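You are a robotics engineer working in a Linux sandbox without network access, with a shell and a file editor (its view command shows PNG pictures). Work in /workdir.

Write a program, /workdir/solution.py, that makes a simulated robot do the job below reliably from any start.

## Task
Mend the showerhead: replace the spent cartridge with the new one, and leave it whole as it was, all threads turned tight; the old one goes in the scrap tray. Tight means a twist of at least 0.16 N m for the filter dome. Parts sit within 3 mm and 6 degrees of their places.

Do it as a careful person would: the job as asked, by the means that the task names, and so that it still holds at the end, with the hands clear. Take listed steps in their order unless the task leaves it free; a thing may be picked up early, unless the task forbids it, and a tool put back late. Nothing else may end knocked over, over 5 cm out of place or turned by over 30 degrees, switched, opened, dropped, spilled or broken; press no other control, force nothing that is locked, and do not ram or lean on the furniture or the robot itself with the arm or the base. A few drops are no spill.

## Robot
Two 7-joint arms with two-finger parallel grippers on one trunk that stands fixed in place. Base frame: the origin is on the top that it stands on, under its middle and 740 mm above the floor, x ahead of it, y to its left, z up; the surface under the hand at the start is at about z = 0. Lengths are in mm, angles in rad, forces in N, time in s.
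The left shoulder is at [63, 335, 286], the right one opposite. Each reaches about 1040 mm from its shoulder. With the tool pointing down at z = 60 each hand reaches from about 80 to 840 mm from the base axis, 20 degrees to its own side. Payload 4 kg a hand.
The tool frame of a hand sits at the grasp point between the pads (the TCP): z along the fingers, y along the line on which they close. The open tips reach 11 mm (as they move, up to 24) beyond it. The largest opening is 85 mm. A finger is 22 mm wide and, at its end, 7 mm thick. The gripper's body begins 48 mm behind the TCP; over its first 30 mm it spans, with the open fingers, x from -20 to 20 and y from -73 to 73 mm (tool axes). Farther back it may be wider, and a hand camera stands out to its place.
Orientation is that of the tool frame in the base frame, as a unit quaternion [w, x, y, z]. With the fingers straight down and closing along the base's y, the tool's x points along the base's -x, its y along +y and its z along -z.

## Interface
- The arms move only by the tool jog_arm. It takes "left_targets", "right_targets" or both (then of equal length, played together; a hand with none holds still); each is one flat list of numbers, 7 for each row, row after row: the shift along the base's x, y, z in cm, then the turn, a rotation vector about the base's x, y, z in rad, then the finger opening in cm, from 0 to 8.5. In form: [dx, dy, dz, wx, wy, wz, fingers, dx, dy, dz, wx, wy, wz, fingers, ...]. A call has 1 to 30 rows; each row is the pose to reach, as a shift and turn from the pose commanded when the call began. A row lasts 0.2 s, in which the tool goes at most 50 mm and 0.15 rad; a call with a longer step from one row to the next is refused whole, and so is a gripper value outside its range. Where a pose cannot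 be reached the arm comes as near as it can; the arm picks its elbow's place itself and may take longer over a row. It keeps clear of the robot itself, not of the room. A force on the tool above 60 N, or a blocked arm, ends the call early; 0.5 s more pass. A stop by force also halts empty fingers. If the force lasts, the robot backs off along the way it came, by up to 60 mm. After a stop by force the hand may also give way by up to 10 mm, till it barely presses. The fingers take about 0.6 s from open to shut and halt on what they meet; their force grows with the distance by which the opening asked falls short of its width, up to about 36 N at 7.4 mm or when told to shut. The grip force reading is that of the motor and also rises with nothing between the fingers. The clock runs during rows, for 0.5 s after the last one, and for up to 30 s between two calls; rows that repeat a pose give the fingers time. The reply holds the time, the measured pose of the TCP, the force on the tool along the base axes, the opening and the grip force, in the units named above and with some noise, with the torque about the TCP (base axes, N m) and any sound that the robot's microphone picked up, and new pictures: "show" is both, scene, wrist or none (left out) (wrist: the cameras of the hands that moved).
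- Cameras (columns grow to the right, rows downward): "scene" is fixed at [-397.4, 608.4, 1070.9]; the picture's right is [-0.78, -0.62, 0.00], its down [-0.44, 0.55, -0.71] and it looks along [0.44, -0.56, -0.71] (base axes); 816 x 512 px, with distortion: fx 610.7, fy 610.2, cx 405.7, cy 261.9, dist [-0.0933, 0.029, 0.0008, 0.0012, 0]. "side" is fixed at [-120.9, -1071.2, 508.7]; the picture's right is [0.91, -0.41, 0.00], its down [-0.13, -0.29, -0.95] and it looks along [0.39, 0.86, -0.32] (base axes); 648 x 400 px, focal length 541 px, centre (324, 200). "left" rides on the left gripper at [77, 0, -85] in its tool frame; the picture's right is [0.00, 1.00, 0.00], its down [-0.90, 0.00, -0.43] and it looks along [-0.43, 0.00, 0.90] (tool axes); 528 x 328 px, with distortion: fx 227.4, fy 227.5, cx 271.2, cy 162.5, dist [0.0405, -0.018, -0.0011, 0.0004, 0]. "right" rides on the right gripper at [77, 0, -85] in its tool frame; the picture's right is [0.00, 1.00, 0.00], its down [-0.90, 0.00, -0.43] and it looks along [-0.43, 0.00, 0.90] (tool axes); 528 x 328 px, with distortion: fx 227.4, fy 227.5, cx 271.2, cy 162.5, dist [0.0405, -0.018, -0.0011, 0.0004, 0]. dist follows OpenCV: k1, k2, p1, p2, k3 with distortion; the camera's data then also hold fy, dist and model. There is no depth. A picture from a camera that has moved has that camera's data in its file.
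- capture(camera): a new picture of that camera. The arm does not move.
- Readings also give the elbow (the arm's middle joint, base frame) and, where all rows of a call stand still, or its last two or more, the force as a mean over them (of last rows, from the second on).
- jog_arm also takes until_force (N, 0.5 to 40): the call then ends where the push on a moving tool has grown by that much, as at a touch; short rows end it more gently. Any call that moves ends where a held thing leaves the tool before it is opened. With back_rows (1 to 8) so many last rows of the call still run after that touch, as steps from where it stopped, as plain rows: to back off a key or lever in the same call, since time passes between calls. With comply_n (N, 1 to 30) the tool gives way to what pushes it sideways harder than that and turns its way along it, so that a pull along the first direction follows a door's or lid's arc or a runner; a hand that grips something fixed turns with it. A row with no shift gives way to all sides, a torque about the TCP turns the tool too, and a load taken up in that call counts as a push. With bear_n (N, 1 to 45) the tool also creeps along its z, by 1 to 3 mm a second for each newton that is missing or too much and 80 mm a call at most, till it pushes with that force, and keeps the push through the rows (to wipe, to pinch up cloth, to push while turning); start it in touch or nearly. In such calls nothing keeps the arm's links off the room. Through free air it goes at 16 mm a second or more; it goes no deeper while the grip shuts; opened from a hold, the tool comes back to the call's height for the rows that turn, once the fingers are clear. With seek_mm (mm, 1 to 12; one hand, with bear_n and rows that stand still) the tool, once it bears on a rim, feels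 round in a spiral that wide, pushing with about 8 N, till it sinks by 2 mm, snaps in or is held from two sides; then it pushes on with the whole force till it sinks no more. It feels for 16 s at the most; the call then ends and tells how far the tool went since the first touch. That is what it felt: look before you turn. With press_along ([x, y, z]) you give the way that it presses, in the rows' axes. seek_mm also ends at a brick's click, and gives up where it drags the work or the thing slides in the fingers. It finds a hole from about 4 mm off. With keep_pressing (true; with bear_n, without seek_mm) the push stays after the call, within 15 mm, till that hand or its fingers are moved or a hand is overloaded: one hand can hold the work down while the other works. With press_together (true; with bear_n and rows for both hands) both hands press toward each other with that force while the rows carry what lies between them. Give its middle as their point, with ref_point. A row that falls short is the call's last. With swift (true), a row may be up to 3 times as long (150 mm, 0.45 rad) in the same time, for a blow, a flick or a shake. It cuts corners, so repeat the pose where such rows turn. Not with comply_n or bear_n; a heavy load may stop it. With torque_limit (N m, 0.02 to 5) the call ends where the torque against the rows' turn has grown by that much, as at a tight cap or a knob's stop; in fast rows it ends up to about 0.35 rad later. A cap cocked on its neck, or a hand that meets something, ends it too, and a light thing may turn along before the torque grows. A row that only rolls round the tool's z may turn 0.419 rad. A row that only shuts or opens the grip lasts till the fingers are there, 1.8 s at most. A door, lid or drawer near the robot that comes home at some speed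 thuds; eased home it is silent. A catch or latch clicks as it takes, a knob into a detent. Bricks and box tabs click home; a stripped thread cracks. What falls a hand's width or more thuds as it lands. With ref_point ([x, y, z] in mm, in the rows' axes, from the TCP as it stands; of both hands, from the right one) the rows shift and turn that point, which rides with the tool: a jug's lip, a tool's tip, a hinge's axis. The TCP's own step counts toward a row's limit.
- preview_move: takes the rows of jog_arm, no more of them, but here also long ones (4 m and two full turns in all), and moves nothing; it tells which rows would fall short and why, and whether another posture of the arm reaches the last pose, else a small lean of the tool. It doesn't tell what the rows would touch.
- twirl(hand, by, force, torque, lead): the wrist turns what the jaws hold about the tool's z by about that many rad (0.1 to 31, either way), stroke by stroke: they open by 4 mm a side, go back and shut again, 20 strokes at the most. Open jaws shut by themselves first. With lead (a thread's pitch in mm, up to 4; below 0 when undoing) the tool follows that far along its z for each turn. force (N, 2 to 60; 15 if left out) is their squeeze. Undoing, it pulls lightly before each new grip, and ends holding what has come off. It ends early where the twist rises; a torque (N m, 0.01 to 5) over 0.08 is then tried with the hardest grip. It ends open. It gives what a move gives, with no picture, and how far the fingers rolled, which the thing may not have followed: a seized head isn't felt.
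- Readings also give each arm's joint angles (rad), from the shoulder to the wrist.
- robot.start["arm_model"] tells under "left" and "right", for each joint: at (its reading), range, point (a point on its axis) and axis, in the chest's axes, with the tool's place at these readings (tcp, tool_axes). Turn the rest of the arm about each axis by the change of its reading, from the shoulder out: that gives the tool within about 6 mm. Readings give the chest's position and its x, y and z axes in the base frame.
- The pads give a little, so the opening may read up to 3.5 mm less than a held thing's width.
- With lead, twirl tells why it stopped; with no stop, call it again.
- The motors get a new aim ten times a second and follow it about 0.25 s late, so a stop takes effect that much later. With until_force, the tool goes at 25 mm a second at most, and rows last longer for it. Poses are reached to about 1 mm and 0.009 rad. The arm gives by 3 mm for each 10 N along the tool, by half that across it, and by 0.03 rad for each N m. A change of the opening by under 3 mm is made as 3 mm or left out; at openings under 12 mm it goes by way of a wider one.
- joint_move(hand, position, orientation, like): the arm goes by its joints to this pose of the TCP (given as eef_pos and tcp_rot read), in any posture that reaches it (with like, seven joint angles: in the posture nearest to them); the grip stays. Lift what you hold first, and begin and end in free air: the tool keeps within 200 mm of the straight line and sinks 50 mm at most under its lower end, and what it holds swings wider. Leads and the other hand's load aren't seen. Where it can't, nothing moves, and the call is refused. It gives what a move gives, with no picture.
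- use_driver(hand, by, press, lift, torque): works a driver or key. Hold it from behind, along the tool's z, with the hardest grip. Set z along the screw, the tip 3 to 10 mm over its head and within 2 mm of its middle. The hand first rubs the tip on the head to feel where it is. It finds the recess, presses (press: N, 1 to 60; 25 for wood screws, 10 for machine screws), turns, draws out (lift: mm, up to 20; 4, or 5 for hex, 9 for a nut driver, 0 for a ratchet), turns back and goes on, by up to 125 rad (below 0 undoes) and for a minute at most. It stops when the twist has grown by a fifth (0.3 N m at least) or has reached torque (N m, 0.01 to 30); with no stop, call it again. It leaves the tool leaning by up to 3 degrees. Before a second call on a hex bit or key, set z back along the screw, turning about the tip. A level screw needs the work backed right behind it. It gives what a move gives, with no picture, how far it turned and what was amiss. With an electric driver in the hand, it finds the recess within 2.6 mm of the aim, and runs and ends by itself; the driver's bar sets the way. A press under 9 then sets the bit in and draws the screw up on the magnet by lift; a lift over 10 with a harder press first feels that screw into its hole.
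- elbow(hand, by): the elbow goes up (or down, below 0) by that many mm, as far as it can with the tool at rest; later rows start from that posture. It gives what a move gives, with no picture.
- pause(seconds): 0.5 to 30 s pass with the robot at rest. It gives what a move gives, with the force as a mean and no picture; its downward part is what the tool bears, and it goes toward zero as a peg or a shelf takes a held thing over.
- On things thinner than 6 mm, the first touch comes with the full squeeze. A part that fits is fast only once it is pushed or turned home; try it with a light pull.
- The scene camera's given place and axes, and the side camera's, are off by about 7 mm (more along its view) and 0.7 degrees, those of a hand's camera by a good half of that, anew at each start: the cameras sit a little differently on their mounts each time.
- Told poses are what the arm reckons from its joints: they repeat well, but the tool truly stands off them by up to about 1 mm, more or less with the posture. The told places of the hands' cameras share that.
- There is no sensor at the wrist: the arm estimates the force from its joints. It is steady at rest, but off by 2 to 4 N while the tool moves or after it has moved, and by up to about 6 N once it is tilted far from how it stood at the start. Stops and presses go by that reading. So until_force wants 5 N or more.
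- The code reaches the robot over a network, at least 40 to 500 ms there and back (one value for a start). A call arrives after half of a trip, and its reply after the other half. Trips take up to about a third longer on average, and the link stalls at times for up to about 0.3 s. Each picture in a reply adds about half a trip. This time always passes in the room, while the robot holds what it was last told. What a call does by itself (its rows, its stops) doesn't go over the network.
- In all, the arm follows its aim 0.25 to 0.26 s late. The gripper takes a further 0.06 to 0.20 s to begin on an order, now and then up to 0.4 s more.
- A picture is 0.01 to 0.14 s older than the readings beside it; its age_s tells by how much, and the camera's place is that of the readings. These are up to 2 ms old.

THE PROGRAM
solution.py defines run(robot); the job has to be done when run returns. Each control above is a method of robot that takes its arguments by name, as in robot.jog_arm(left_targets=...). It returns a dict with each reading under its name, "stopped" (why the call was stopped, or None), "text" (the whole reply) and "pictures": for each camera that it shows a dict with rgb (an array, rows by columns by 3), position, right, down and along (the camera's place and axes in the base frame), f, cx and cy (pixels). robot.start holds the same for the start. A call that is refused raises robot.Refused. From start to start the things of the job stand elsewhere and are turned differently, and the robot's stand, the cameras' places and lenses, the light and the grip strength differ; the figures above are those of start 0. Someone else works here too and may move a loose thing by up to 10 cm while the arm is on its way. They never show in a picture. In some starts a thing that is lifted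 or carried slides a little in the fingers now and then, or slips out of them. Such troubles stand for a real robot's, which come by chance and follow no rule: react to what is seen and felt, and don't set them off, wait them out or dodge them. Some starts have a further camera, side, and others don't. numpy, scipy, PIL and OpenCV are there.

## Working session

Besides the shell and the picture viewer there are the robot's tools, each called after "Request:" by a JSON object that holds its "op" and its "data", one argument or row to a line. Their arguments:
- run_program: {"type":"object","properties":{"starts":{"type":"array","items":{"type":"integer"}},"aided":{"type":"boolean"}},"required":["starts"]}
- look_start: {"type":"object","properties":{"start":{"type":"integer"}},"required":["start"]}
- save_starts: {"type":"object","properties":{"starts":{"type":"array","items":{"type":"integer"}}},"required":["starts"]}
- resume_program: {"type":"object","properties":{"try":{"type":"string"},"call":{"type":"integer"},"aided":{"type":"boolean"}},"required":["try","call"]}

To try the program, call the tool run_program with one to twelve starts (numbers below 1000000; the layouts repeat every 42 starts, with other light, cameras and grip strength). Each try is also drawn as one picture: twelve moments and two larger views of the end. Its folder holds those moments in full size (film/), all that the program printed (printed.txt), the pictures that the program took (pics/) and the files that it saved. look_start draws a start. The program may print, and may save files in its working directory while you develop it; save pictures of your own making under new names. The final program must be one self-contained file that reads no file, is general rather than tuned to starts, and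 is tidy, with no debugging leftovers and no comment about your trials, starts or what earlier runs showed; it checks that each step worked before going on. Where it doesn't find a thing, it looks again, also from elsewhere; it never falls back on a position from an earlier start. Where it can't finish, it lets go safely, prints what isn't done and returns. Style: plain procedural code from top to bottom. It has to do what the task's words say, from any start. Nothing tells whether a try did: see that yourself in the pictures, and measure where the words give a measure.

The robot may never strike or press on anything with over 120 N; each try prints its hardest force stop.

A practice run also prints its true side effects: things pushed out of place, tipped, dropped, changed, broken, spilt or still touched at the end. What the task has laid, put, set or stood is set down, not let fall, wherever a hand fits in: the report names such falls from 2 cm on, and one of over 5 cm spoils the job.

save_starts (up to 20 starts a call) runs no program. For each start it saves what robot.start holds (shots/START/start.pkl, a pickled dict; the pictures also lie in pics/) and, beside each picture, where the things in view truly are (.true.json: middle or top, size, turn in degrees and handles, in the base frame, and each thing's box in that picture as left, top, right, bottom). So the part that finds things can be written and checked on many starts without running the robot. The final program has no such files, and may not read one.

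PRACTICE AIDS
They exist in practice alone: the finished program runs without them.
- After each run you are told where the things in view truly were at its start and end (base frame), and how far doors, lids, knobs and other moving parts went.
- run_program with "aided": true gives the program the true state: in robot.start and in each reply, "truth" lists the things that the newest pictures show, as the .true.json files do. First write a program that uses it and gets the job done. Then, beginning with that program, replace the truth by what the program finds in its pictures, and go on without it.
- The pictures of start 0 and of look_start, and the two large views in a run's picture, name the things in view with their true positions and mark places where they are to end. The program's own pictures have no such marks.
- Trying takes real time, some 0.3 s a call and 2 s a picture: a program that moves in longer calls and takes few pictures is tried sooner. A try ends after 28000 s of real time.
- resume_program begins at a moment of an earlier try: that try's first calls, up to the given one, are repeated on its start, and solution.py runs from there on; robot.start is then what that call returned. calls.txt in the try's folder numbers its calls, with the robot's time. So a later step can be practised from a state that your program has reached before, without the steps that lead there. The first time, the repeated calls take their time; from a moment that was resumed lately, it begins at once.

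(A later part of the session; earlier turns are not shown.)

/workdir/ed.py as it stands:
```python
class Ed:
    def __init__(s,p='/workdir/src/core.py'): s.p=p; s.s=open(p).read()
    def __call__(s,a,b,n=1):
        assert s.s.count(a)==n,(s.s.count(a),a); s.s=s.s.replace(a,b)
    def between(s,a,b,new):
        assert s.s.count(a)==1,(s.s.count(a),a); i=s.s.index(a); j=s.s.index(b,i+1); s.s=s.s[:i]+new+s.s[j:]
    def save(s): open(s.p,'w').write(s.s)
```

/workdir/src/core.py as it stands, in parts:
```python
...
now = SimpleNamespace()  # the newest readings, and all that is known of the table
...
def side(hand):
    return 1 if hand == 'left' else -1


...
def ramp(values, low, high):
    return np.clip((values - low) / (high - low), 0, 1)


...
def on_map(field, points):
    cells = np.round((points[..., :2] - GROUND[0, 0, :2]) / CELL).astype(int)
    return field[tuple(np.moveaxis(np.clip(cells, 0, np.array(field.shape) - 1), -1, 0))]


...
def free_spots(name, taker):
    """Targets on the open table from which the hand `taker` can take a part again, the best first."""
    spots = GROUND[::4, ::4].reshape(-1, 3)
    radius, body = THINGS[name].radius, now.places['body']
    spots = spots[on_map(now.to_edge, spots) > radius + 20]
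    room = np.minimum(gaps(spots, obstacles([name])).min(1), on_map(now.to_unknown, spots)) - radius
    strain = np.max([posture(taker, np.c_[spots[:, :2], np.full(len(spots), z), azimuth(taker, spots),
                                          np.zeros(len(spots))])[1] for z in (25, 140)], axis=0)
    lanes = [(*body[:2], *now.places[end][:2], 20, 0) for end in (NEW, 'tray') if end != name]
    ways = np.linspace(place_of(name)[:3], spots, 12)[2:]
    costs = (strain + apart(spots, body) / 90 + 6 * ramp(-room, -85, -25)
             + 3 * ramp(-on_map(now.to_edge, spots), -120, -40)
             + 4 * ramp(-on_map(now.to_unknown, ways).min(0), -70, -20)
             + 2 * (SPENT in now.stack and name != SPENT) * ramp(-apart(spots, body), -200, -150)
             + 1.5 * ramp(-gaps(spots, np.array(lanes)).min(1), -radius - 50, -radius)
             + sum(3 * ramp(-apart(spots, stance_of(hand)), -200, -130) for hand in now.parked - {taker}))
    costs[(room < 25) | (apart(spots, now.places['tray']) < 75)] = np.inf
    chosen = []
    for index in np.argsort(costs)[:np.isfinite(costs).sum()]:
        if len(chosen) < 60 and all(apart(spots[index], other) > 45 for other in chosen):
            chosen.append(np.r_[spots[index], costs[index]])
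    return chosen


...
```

```bash
cd /workdir; cp src/core.py solution.py; n=$(grep -n "no room to park" runs/054_start334/log.txt | head -1 | cut -d: -f1); sed -n "$((n-22)),$((n+16))p" runs/054_start334/log.txt | grep -v "> park\|OBS" | sed -e 's/  */ /g' -e 's/ F \[[^]]*\] Mz [-0-9.]*//' | cut -c1-215; grep -B3 "PRINT the right arm fell" runs/054_start334/log.txt | sed -e 's/  */ /g' | cut -c1-260
```

```text
[ 258.6] jog_ r 18 {'until_force': 6} [-100.2 330.8 25.5 1.57 -0. ] w 40.7 e -23 stopped in row 11 (right hand): the force on the tool changed by as mu
[ 260.1] jog_ r 3 [-100.1 330.5 25.5 1.57 -0. ] w 57.2 e -23 
[ 261.5] jog_ r 3 [-100.4 330. 70.4 1.57 -0. ] w 57.2 e -23 
[ 263.1] jog_ r 3 [-100.4 330.3 70.5 1.57 -0. ] w 84.7 e -23 
[ 263.1] < set_down None 1.1s
[ 263.1] > release_body
[ 263.1] < release_body None 0.0s
[ 263.1] > hold_body spent cartridge tray
[ 263.1] > plan_brace spent cartridge tray
[ 263.1] preview failed {'right': [332.51, -429.29, 360.0, -0.35, 0.0]} right hand would fall short: row 3, 4, 5, 6, 7, 8, 9, 10, 11, 12, 13, 14, 15, 16, 17, 18, 19, 20, 21, 22, 23, 24, 25, 26, 27, 28, 29, 30 (row 3
[ 263.1] preview failed {'right': [332.51, -230.91, 360.0, 0.35, 0.0]} right hand would fall short: row 4, 5, 6, 7, 8, 9, 10, 11, 12, 13, 14, 15, 16, 17, 18, 19, 20, 21, 22, 23, 24, 25, 26, 27, 28, 29, 30 (row 4: th
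[ 263.1] preview failed {'right': [205.0, -78.95, 360.0, 1.05, 0.0]} right hand would fall short: row 13, 14, 15, 16, 17, 18, 19, 20, 21, 22, 23, 24, 25, 26, 27, 28, 29, 30 (row 13: the arm would meet the other arm;
[ 263.1] < park False 1.1s
[ 263.1] < park True 0.0s
[ 263.1] preview failed {'right': [332.51, -429.29, 360.0, -0.35, 0.0]} right hand would fall short: row 3, 4, 5, 6, 7, 8, 9, 10, 11, 12, 13, 14, 15, 16, 17, 18, 19, 20, 21, 22, 23, 24, 25, 26, 27, 28, 29, 30 (row 3
[ 263.1] preview failed {'right': [332.51, -230.91, 360.0, 0.35, 0.0]} right hand would fall short: row 4, 5, 6, 7, 8, 9, 10, 11, 12, 13, 14, 15, 16, 17, 18, 19, 20, 21, 22, 23, 24, 25, 26, 27, 28, 29, 30 (row 4: th
[ 263.1] preview failed {'right': [205.0, -78.95, 360.0, 1.05, 0.0]} right hand would fall short: row 13, 14, 15, 16, 17, 18, 19, 20, 21, 22, 23, 24, 25, 26, 27, 28, 29, 30 (row 13: the arm would meet the other arm;
[ 263.1] < park False 1.1s
[ 263.1] PRINT there is no room to park the right arm
[ 263.1] > recover
[ 269.8] paus r 0 {'seconds': 1.5} [-100.4 330.3 70.5 1.57 -0. ] w 84.7 e -23 
[ 271.1] jog_ r 3 [-100.3 330.3 70.5 1.57 -0. ] w 84.7 e -23 
[ 272.9] jog_ r 4 [-99.8 330.1 200. 1.57 -0. ] w 84.7 e -17 
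[ 272.9] > release_body
[ 272.9] < release_body None 0.0s
[ 272.9] < recover None 0.0s
[ 272.9] > inspect
[ 272.9] < park True 0.0s
[ 272.9] preview failed {'right': [77.06, 165.9, 210.0, 1.05, 0.0]} right hand would fall short: row 5, 6, 7, 8, 9, 10, 11, 12, 13, 14, 15, 16, 17, 18, 19, 20, 21, 22, 23, 24, 25, 26, 27, 28, 29, 30 (row 5: the arm 
[ 272.9] < park True 0.0s
[ 272.9] preview failed {'right': [77.06, 165.9, 210.0, 2.36, 0.0]} right hand would fall short: row 5, 6, 7, 8, 9, 10, 11, 12, 13, 14, 15, 16, 17, 18, 19, 20, 21, 22, 23, 24, 25, 26, 27, 28, 29, 30 (row 5: the arm 
[ 272.9] < park True 0.0s
[ 474.1] < plan_move namespace(hand='right', grasp=array([-99.89, 330.66, 25. , 2.09, 0. ]), rise=45, pitch=0, goal='body') 0.4s
[ 474.1] > take cap
[ 478.1] jog_ r 19 [-29.7 215.9 266.2 2.1 0. ] w 63.1 F [-0.9, -0.6, 0.9] Mz -0.06 e -61 right hand out of reach, approached as far as the arm can: row 11 (row 11: the arm would meet the other arm; short by 10.0 mm and 
[ 478.1] PRINT the right arm fell short: out of reach
```

```bash
cd /workdir && python3 - <<'E'
from ed import *
rep=Ed()
rep("""             + 3 * ramp(-on_map(now.to_edge, spots), -120, -40)
""","""             + 3 * ramp(-on_map(now.to_edge, spots), -120, -40) + 4 * ramp(-side(taker) * spots[:, 1], 220, 320)
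""")
rep('''    """Targets on the open table from which the hand `taker` can take a part again, the best first."""
''','''    """Targets on the open table from which the hand `taker` can take a part again, the best first.

    A good spot is easy to reach, near the showerhead, and away from edges, later carries and the other arm.
    """
''')
rep.save()
E
awk 'length>120' src/core.py; cp src/core.py src/core_v15.py; cp src/core.py solution.py; md5sum solution.py
```

```text
b8ba0eb2cf88bcbf2acdd70be243ef23  solution.py
```

Request:
{"op": "run_program", "data": {
  "starts": [358,359,360,361,362,363,364,365,366,367,368,369]
}}

```text
start 358: the program ran to its end; ended at 631 s after 380 calls; force stops 0; side effects: none; picture: runs/055_start358/film.png
truly, at the start (base frame, mm): showerhead body middle [204.0, -58.0, 31.0], turned -127.0 degrees; new cartridge middle [209.0, -267.0, 33.0], turned 1.0 degrees; filter dome middle [204.0, -58.0, 94.0], turned -127.0 degrees; shower scrap top [156.0, 143.0, 4.0], turned -83.0 degrees; leaflet middle [492.0, 7.0, 133.0], turned -84.0 degrees
truly, at the end (base frame, mm): showerhead body middle [204.0, -59.0, 31.0], turned -129.0 degrees; new cartridge middle [362.0, 28.0, 21.0], turned 46.0 degrees; strainer cap middle [300.0, -191.0, 7.0], turned -126.0 degrees; filter dome middle [41.0, -170.0, 42.0], turned 153.0 degrees; spent cartridge middle [157.0, 139.0, 37.0], turned 25.0 degrees; shower scrap top [156.0, 143.0, 4.0], turned -83.0 degrees
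the new cartridge slipped out of the fingers
the fingers did not close on the new cartridge
the fingers did not close on the new cartridge
the fingers did not close on the new cartridge
Stopped: the new cartridge is nowhere to be seen. Not done: put the new cartridge on the showerhead; press the new cartridge home; put the cap on the showerhead; put the dome on the showerhead; screw the dome tight

start 359: the program ran to its end; ended at 767 s after 372 calls; force stops 0; side effects: none; picture: runs/055_start359/film.png
truly, at the start (base frame, mm): showerhead body middle [31.0, 171.0, 31.0], turned -114.0 degrees; new cartridge middle [107.0, -29.0, 33.0], turned 151.0 degrees; filter dome middle [31.0, 171.0, 94.0], turned -114.0 degrees; shower scrap top [183.0, 133.0, 4.0], turned -82.0 degrees; leaflet middle [430.0, 150.0, 133.0], turned -82.0 degrees; scrap tray middle [183.0, 133.0, 15.0], turned -82.0 degrees
truly, at the end (base frame, mm): showerhead body middle [29.0, 174.0, 31.0], turned -134.0 degrees; new cartridge middle [29.0, 174.0, 61.0], turned 175.0 degrees; filter dome middle [29.0, 174.0, 94.0], turned -92.0 degrees; spent cartridge middle [185.0, 134.0, 37.0], turned -160.0 degrees; shower scrap top [183.0, 133.0, 4.0], turned -82.0 degrees
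The showerhead is mended.

start 360: the program ran to its end; ended at 595 s after 355 calls; force stops 0; side effects: none; picture: runs/055_start360/film.png
truly, at the start (base frame, mm): showerhead body middle [97.0, -172.0, 31.0], turned -69.0 degrees; new cartridge middle [245.0, -1.0, 33.0], turned 71.0 degrees; filter dome middle [97.0, -172.0, 94.0], turned -69.0 degrees; shower scrap top [74.0, 183.0, 4.0], turned -87.0 degrees; leaflet middle [440.0, -37.0, 133.0], turned -99.0 degrees
truly, at the end (base frame, mm): showerhead body middle [97.0, -178.0, 31.0], turned -83.0 degrees; new cartridge middle [97.0, -178.0, 61.0], turned 122.0 degrees; filter dome middle [97.0, -178.0, 94.0], turned -40.0 degrees; spent cartridge middle [73.0, 183.0, 37.0], turned -53.0 degrees; shower scrap top [74.0, 183.0, 4.0], turned -87.0 degrees
The showerhead is mended.

start 361: the program ran to its end; ended at 608 s after 380 calls; force stops 0; side effects: none; picture: runs/055_start361/film.png
truly, at the start (base frame, mm): showerhead body middle [150.0, -98.0, 31.0], turned -58.0 degrees; new cartridge middle [54.0, -232.0, 33.0], turned -90.0 degrees; filter dome middle [150.0, -98.0, 94.0], turned -58.0 degrees; shower scrap top [273.0, 152.0, 4.0], turned -101.0 degrees; leaflet middle [385.0, -227.0, 133.0], turned -101.0 degrees; scrap tray middle [273.0, 152.0, 15.0], turned -101.0 degrees
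truly, at the end (base frame, mm): showerhead body middle [152.0, -101.0, 31.0], turned -61.0 degrees; new cartridge middle [152.0, -101.0, 61.0], turned -178.0 degrees; filter dome middle [152.0, -101.0, 94.0], turned 41.0 degrees; spent cartridge middle [274.0, 151.0, 37.0], turned 18.0 degrees; shower scrap top [273.0, 152.0, 4.0], turned -101.0 degrees
The showerhead is mended.

start 362: the program ran to its end; ended at 580 s after 335 calls; force stops 0; side effects: none; picture: runs/055_start362/film.png
truly, at the start (base frame, mm): showerhead body middle [160.0, -47.0, 31.0], turned -16.0 degrees; new cartridge middle [230.0, -238.0, 33.0], turned 9.0 degrees; filter dome middle [160.0, -47.0, 94.0], turned -16.0 degrees; shower scrap top [253.0, 222.0, 4.0], turned -76.0 degrees; leaflet middle [502.0, 6.0, 133.0], turned -86.0 degrees; scrap tray middle [253.0, 222.0, 15.0], turned -76.0 degrees
truly, at the end (base frame, mm): showerhead body middle [162.0, -52.0, 31.0], turned -18.0 degrees; new cartridge middle [162.0, -52.0, 61.0], turned -23.0 degrees; filter dome middle [162.0, -52.0, 94.0], turned 58.0 degrees; spent cartridge middle [254.0, 224.0, 37.0], turned 165.0 degrees; shower scrap top [253.0, 222.0, 4.0], turned -76.0 degrees
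The showerhead is mended.

start 363: the program ran to its end; ended at 528 s after 329 calls; force stops 0; side effects: none; picture: runs/055_start363/film.png
truly, at the start (base frame, mm): showerhead body middle [260.0, -78.0, 31.0], turned -133.0 degrees; new cartridge middle [223.0, -331.0, 33.0], turned -141.0 degrees; filter dome middle [260.0, -78.0, 94.0], turned -133.0 degrees; shower scrap top [144.0, 154.0, 4.0], turned -89.0 degrees; leaflet middle [477.0, -76.0, 133.0], turned -89.0 degrees
truly, at the end (base frame, mm): showerhead body middle [262.0, -82.0, 31.0], turned -140.0 degrees; new cartridge middle [262.0, -82.0, 61.0], turned -163.0 degrees; filter dome middle [262.0, -82.0, 94.0], turned -53.0 degrees; spent cartridge middle [144.0, 131.0, 37.0], turned 137.0 degrees; shower scrap top [144.0, 154.0, 4.0], turned -89.0 degrees
The showerhead is mended.

start 364: the program ran to its end; ended at 722 s after 373 calls; force stops 0; side effects: none; picture: runs/055_start364/film.png
truly, at the start (base frame, mm): showerhead body middle [211.0, -147.0, 31.0], turned -139.0 degrees; new cartridge middle [213.0, -23.0, 33.0], turned -160.0 degrees; filter dome middle [211.0, -147.0, 94.0], turned -139.0 degrees; shower scrap top [93.0, 158.0, 4.0], turned -96.0 degrees; leaflet middle [451.0, 8.0, 133.0], turned -87.0 degrees
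truly, at the end (base frame, mm): showerhead body middle [213.0, -155.0, 31.0], turned -153.0 degrees; new cartridge middle [213.0, -155.0, 61.0], turned 157.0 degrees; filter dome middle [213.0, -155.0, 94.0], turned -66.0 degrees; spent cartridge middle [94.0, 156.0, 37.0], turned 55.0 degrees; shower scrap top [93.0, 158.0, 4.0], turned -96.0 degrees
The showerhead is mended.

start 365: the program ran to its end; ended at 611 s after 355 calls; force stops 0; side effects: none; picture: runs/055_start365/film.png
truly, at the start (base frame, mm): showerhead body middle [243.0, 49.0, 31.0], turned -142.0 degrees; new cartridge middle [50.0, -151.0, 33.0], turned 83.0 degrees; filter dome middle [243.0, 49.0, 94.0], turned -142.0 degrees; shower scrap top [219.0, 238.0, 4.0], turned -102.0 degrees; leaflet middle [504.0, -86.0, 133.0], turned -101.0 degrees; scrap tray middle [219.0, 238.0, 15.0], turned -102.0 degrees
truly, at the end (base frame, mm): showerhead body middle [242.0, 50.0, 31.0], turned -146.0 degrees; new cartridge middle [242.0, 50.0, 61.0], turned 50.0 degrees; filter dome middle [242.0, 50.0, 94.0], turned -90.0 degrees; spent cartridge middle [214.0, 214.0, 37.0], turned -86.0 degrees; shower scrap top [219.0, 238.0, 4.0], turned -102.0 degrees
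The showerhead is mended.

start 366: the program ran to its end; ended at 560 s after 338 calls; force stops 0; side effects: none; picture: runs/055_start366/film.png
truly, at the start (base frame, mm): showerhead body middle [118.0, 155.0, 31.0], turned 84.0 degrees; new cartridge middle [174.0, 314.0, 33.0], turned 156.0 degrees; filter dome middle [118.0, 155.0, 94.0], turned 84.0 degrees; shower scrap top [169.0, -97.0, 4.0], turned 97.0 degrees; scrap tray middle [169.0, -97.0, 15.0], turned 97.0 degrees
truly, at the end (base frame, mm): showerhead body middle [117.0, 155.0, 31.0], turned 78.0 degrees; new cartridge middle [117.0, 155.0, 61.0], turned -108.0 degrees; filter dome middle [117.0, 155.0, 94.0], turned 132.0 degrees; spent cartridge middle [170.0, -99.0, 37.0], turned -18.0 degrees; shower scrap top [169.0, -97.0, 4.0], turned 97.0 degrees
The showerhead is mended.

start 367: the program ran to its end; ended at 673 s after 366 calls; force stops 0; side effects: none; picture: runs/055_start367/film.png
truly, at the start (base frame, mm): showerhead body middle [129.0, -185.0, 31.0], turned -80.0 degrees; new cartridge middle [196.0, -394.0, 33.0], turned -46.0 degrees; filter dome middle [129.0, -185.0, 94.0], turned -80.0 degrees; shower scrap top [189.0, 70.0, 4.0], turned -118.0 degrees; leaflet middle [407.0, -299.0, 133.0], turned -85.0 degrees
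truly, at the end (base frame, mm): showerhead body middle [130.0, -192.0, 31.0], turned -89.0 degrees; new cartridge middle [130.0, -192.0, 61.0], turned -52.0 degrees; filter dome middle [130.0, -192.0, 94.0], turned 40.0 degrees; spent cartridge middle [188.0, 71.0, 37.0], turned -49.0 degrees; shower scrap top [189.0, 70.0, 4.0], turned -118.0 degrees
The showerhead is mended.

start 368: the program ran to its end; ended at 491 s after 353 calls; force stops 0; side effects: shower spent was dropped, not set down; picture: runs/055_start368/film.png
truly, at the start (base frame, mm): showerhead body middle [54.0, 188.0, 31.0], turned 14.0 degrees; new cartridge middle [249.0, 327.0, 33.0], turned 64.0 degrees; filter dome middle [54.0, 188.0, 94.0], turned 14.0 degrees; shower scrap top [157.0, -76.0, 4.0], turned 63.0 degrees
truly, at the end (base frame, mm): showerhead body middle [123.0, 205.0, 31.0], turned 14.0 degrees; new cartridge middle [249.0, 327.0, 33.0], turned 64.0 degrees; strainer cap middle [260.0, 209.0, 7.0], turned -105.0 degrees; filter dome middle [200.0, 109.0, 42.0], turned -167.0 degrees; spent cartridge middle [25.0, 74.0, 21.0], turned -80.0 degrees; shower scrap top [157.0, -76.0, 4.0], turned 63.0 degrees
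the spent cartridge slipped out of the fingers
no hand can take the spent cartridge where it is
no hand can take the spent cartridge where it is
no hand can take the spent cartridge where it is
no hand can take the spent cartridge where it is
no hand can take the spent cartridge where it is
no hand can take the spent cartridge where it is
no hand can take the spent cartridge where it is
no hand can take the spent cartridge where it is
no hand can take the spent cartridge where it is
no hand can take the spent cartridge where it is
Stopped: no hand can take the spent cartridge where it is. Not done: put the spent cartridge in the scrap tray; put the new cartridge on the showerhead; press the new cartridge home; put the cap on the showerhead; put the dome on the showerhead; screw the dome tight; slide the showerhead back

start 369: the program ran to its end; ended at 562 s after 351 calls; force stops 0; side effects: none; picture: runs/055_start369/film.png
truly, at the start (base frame, mm): showerhead body middle [221.0, -170.0, 31.0], turned -162.0 degrees; new cartridge middle [191.0, -347.0, 33.0], turned 78.0 degrees; filter dome middle [221.0, -170.0, 94.0], turned -162.0 degrees; shower scrap top [149.0, 127.0, 4.0], turned -58.0 degrees; leaflet middle [473.0, -164.0, 133.0], turned -107.0 degrees
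truly, at the end (base frame, mm): showerhead body middle [224.0, -173.0, 31.0], turned -173.0 degrees; new cartridge middle [224.0, -173.0, 61.0], turned -42.0 degrees; filter dome middle [224.0, -173.0, 94.0], turned -104.0 degrees; spent cartridge middle [162.0, 108.0, 37.0], turned 95.0 degrees; shower scrap top [149.0, 127.0, 4.0], turned -58.0 degrees
the new cartridge slipped out of the fingers
The showerhead is mended.
```

```bash
cd /workdir; for s in 358 368; do ls runs/055_start$s/pics/*.png | sed 's/.*\///;s/.png//;s/_right/r/;s/_left/l/' | tail -n +28 | tr '\n' ' '; echo; done
```

```text
165l 170l 187l 191l 197l 201l 206l 225l 228l 241l 244l 248l 251l 255l 258l 262l 266l 269l 278l 281l 285l 289l 292l 295l 298l 302l 305l 314l 317l 321l 324l 328l 332l 335l 339l 342l 351l 354l 358l 362l 365l 369l 373l 377l 381l 386l 390l 394l 398l 401l 406l 411l 415l 
199r 205r 224r 227r 248l 252l 262r 266r 274r 277r 291r 294r 302r 305r 310r 313r 317r 324r 328r 332r 339r 342r 349r 353r 361r 365r 372r 376r 383r 386r 
```

```bash
cd /workdir && ls && md5sum solution.py src/core.py src/core_v15.py && wc -l src/core.py
```

```text
bad_base.txt
bad_both.txt
bad_dark.txt
bad_lost.txt
bad_mirror.txt
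bad_tracked.txt
bench.py
ctx.sh
dev.sh
devlib.py
domes.pkl
e1.py
e2.py
e40.py
e41.py
e42.py
e43.py
e44.py
e45.py
e46.py
e47.py
ed.py
ends.py
ev.sh
lg.sh
mk.sh
mkres.py
off.py
p1.py
p2.py
p3.py
p4.py
p5.py
p6.py
pics
runs
sheet.py
shots
solution.py
src
start0
t1.py
t10.py
t11.py
t12.py
t13.py
t14.py
t15.py
t16.py
t17.py
t18.py
t19.py
t2.py
t20.py
t21.py
t22.pkl
t22.py
t23.py
t24.py
t25.py
t26.py
t27.py
t28.py
t29.py
t3.py
t30.py
t31.py
t32.py
t33.py
t34.py
t35.py
t36.py
t37.py
t38.py
t39.py
t4.py
t40.py
t41.py
t42.py
t43.py
t44.py
t45.py
t46.py
t47.py
t48.py
t49.py
t5.py
t50.py
t51.py
t52.py
t53.py
t6.py
t7.py
t8.py
t9.py
unused.py
v
var1.py
x_chaos.py
x_e.py
x_rows.py
x_slip.py
x_survey.py
b8ba0eb2cf88bcbf2acdd70be243ef23  solution.py
b8ba0eb2cf88bcbf2acdd70be243ef23  src/core.py
b8ba0eb2cf88bcbf2acdd70be243ef23  src/core_v15.py
1862 src/core.py
```

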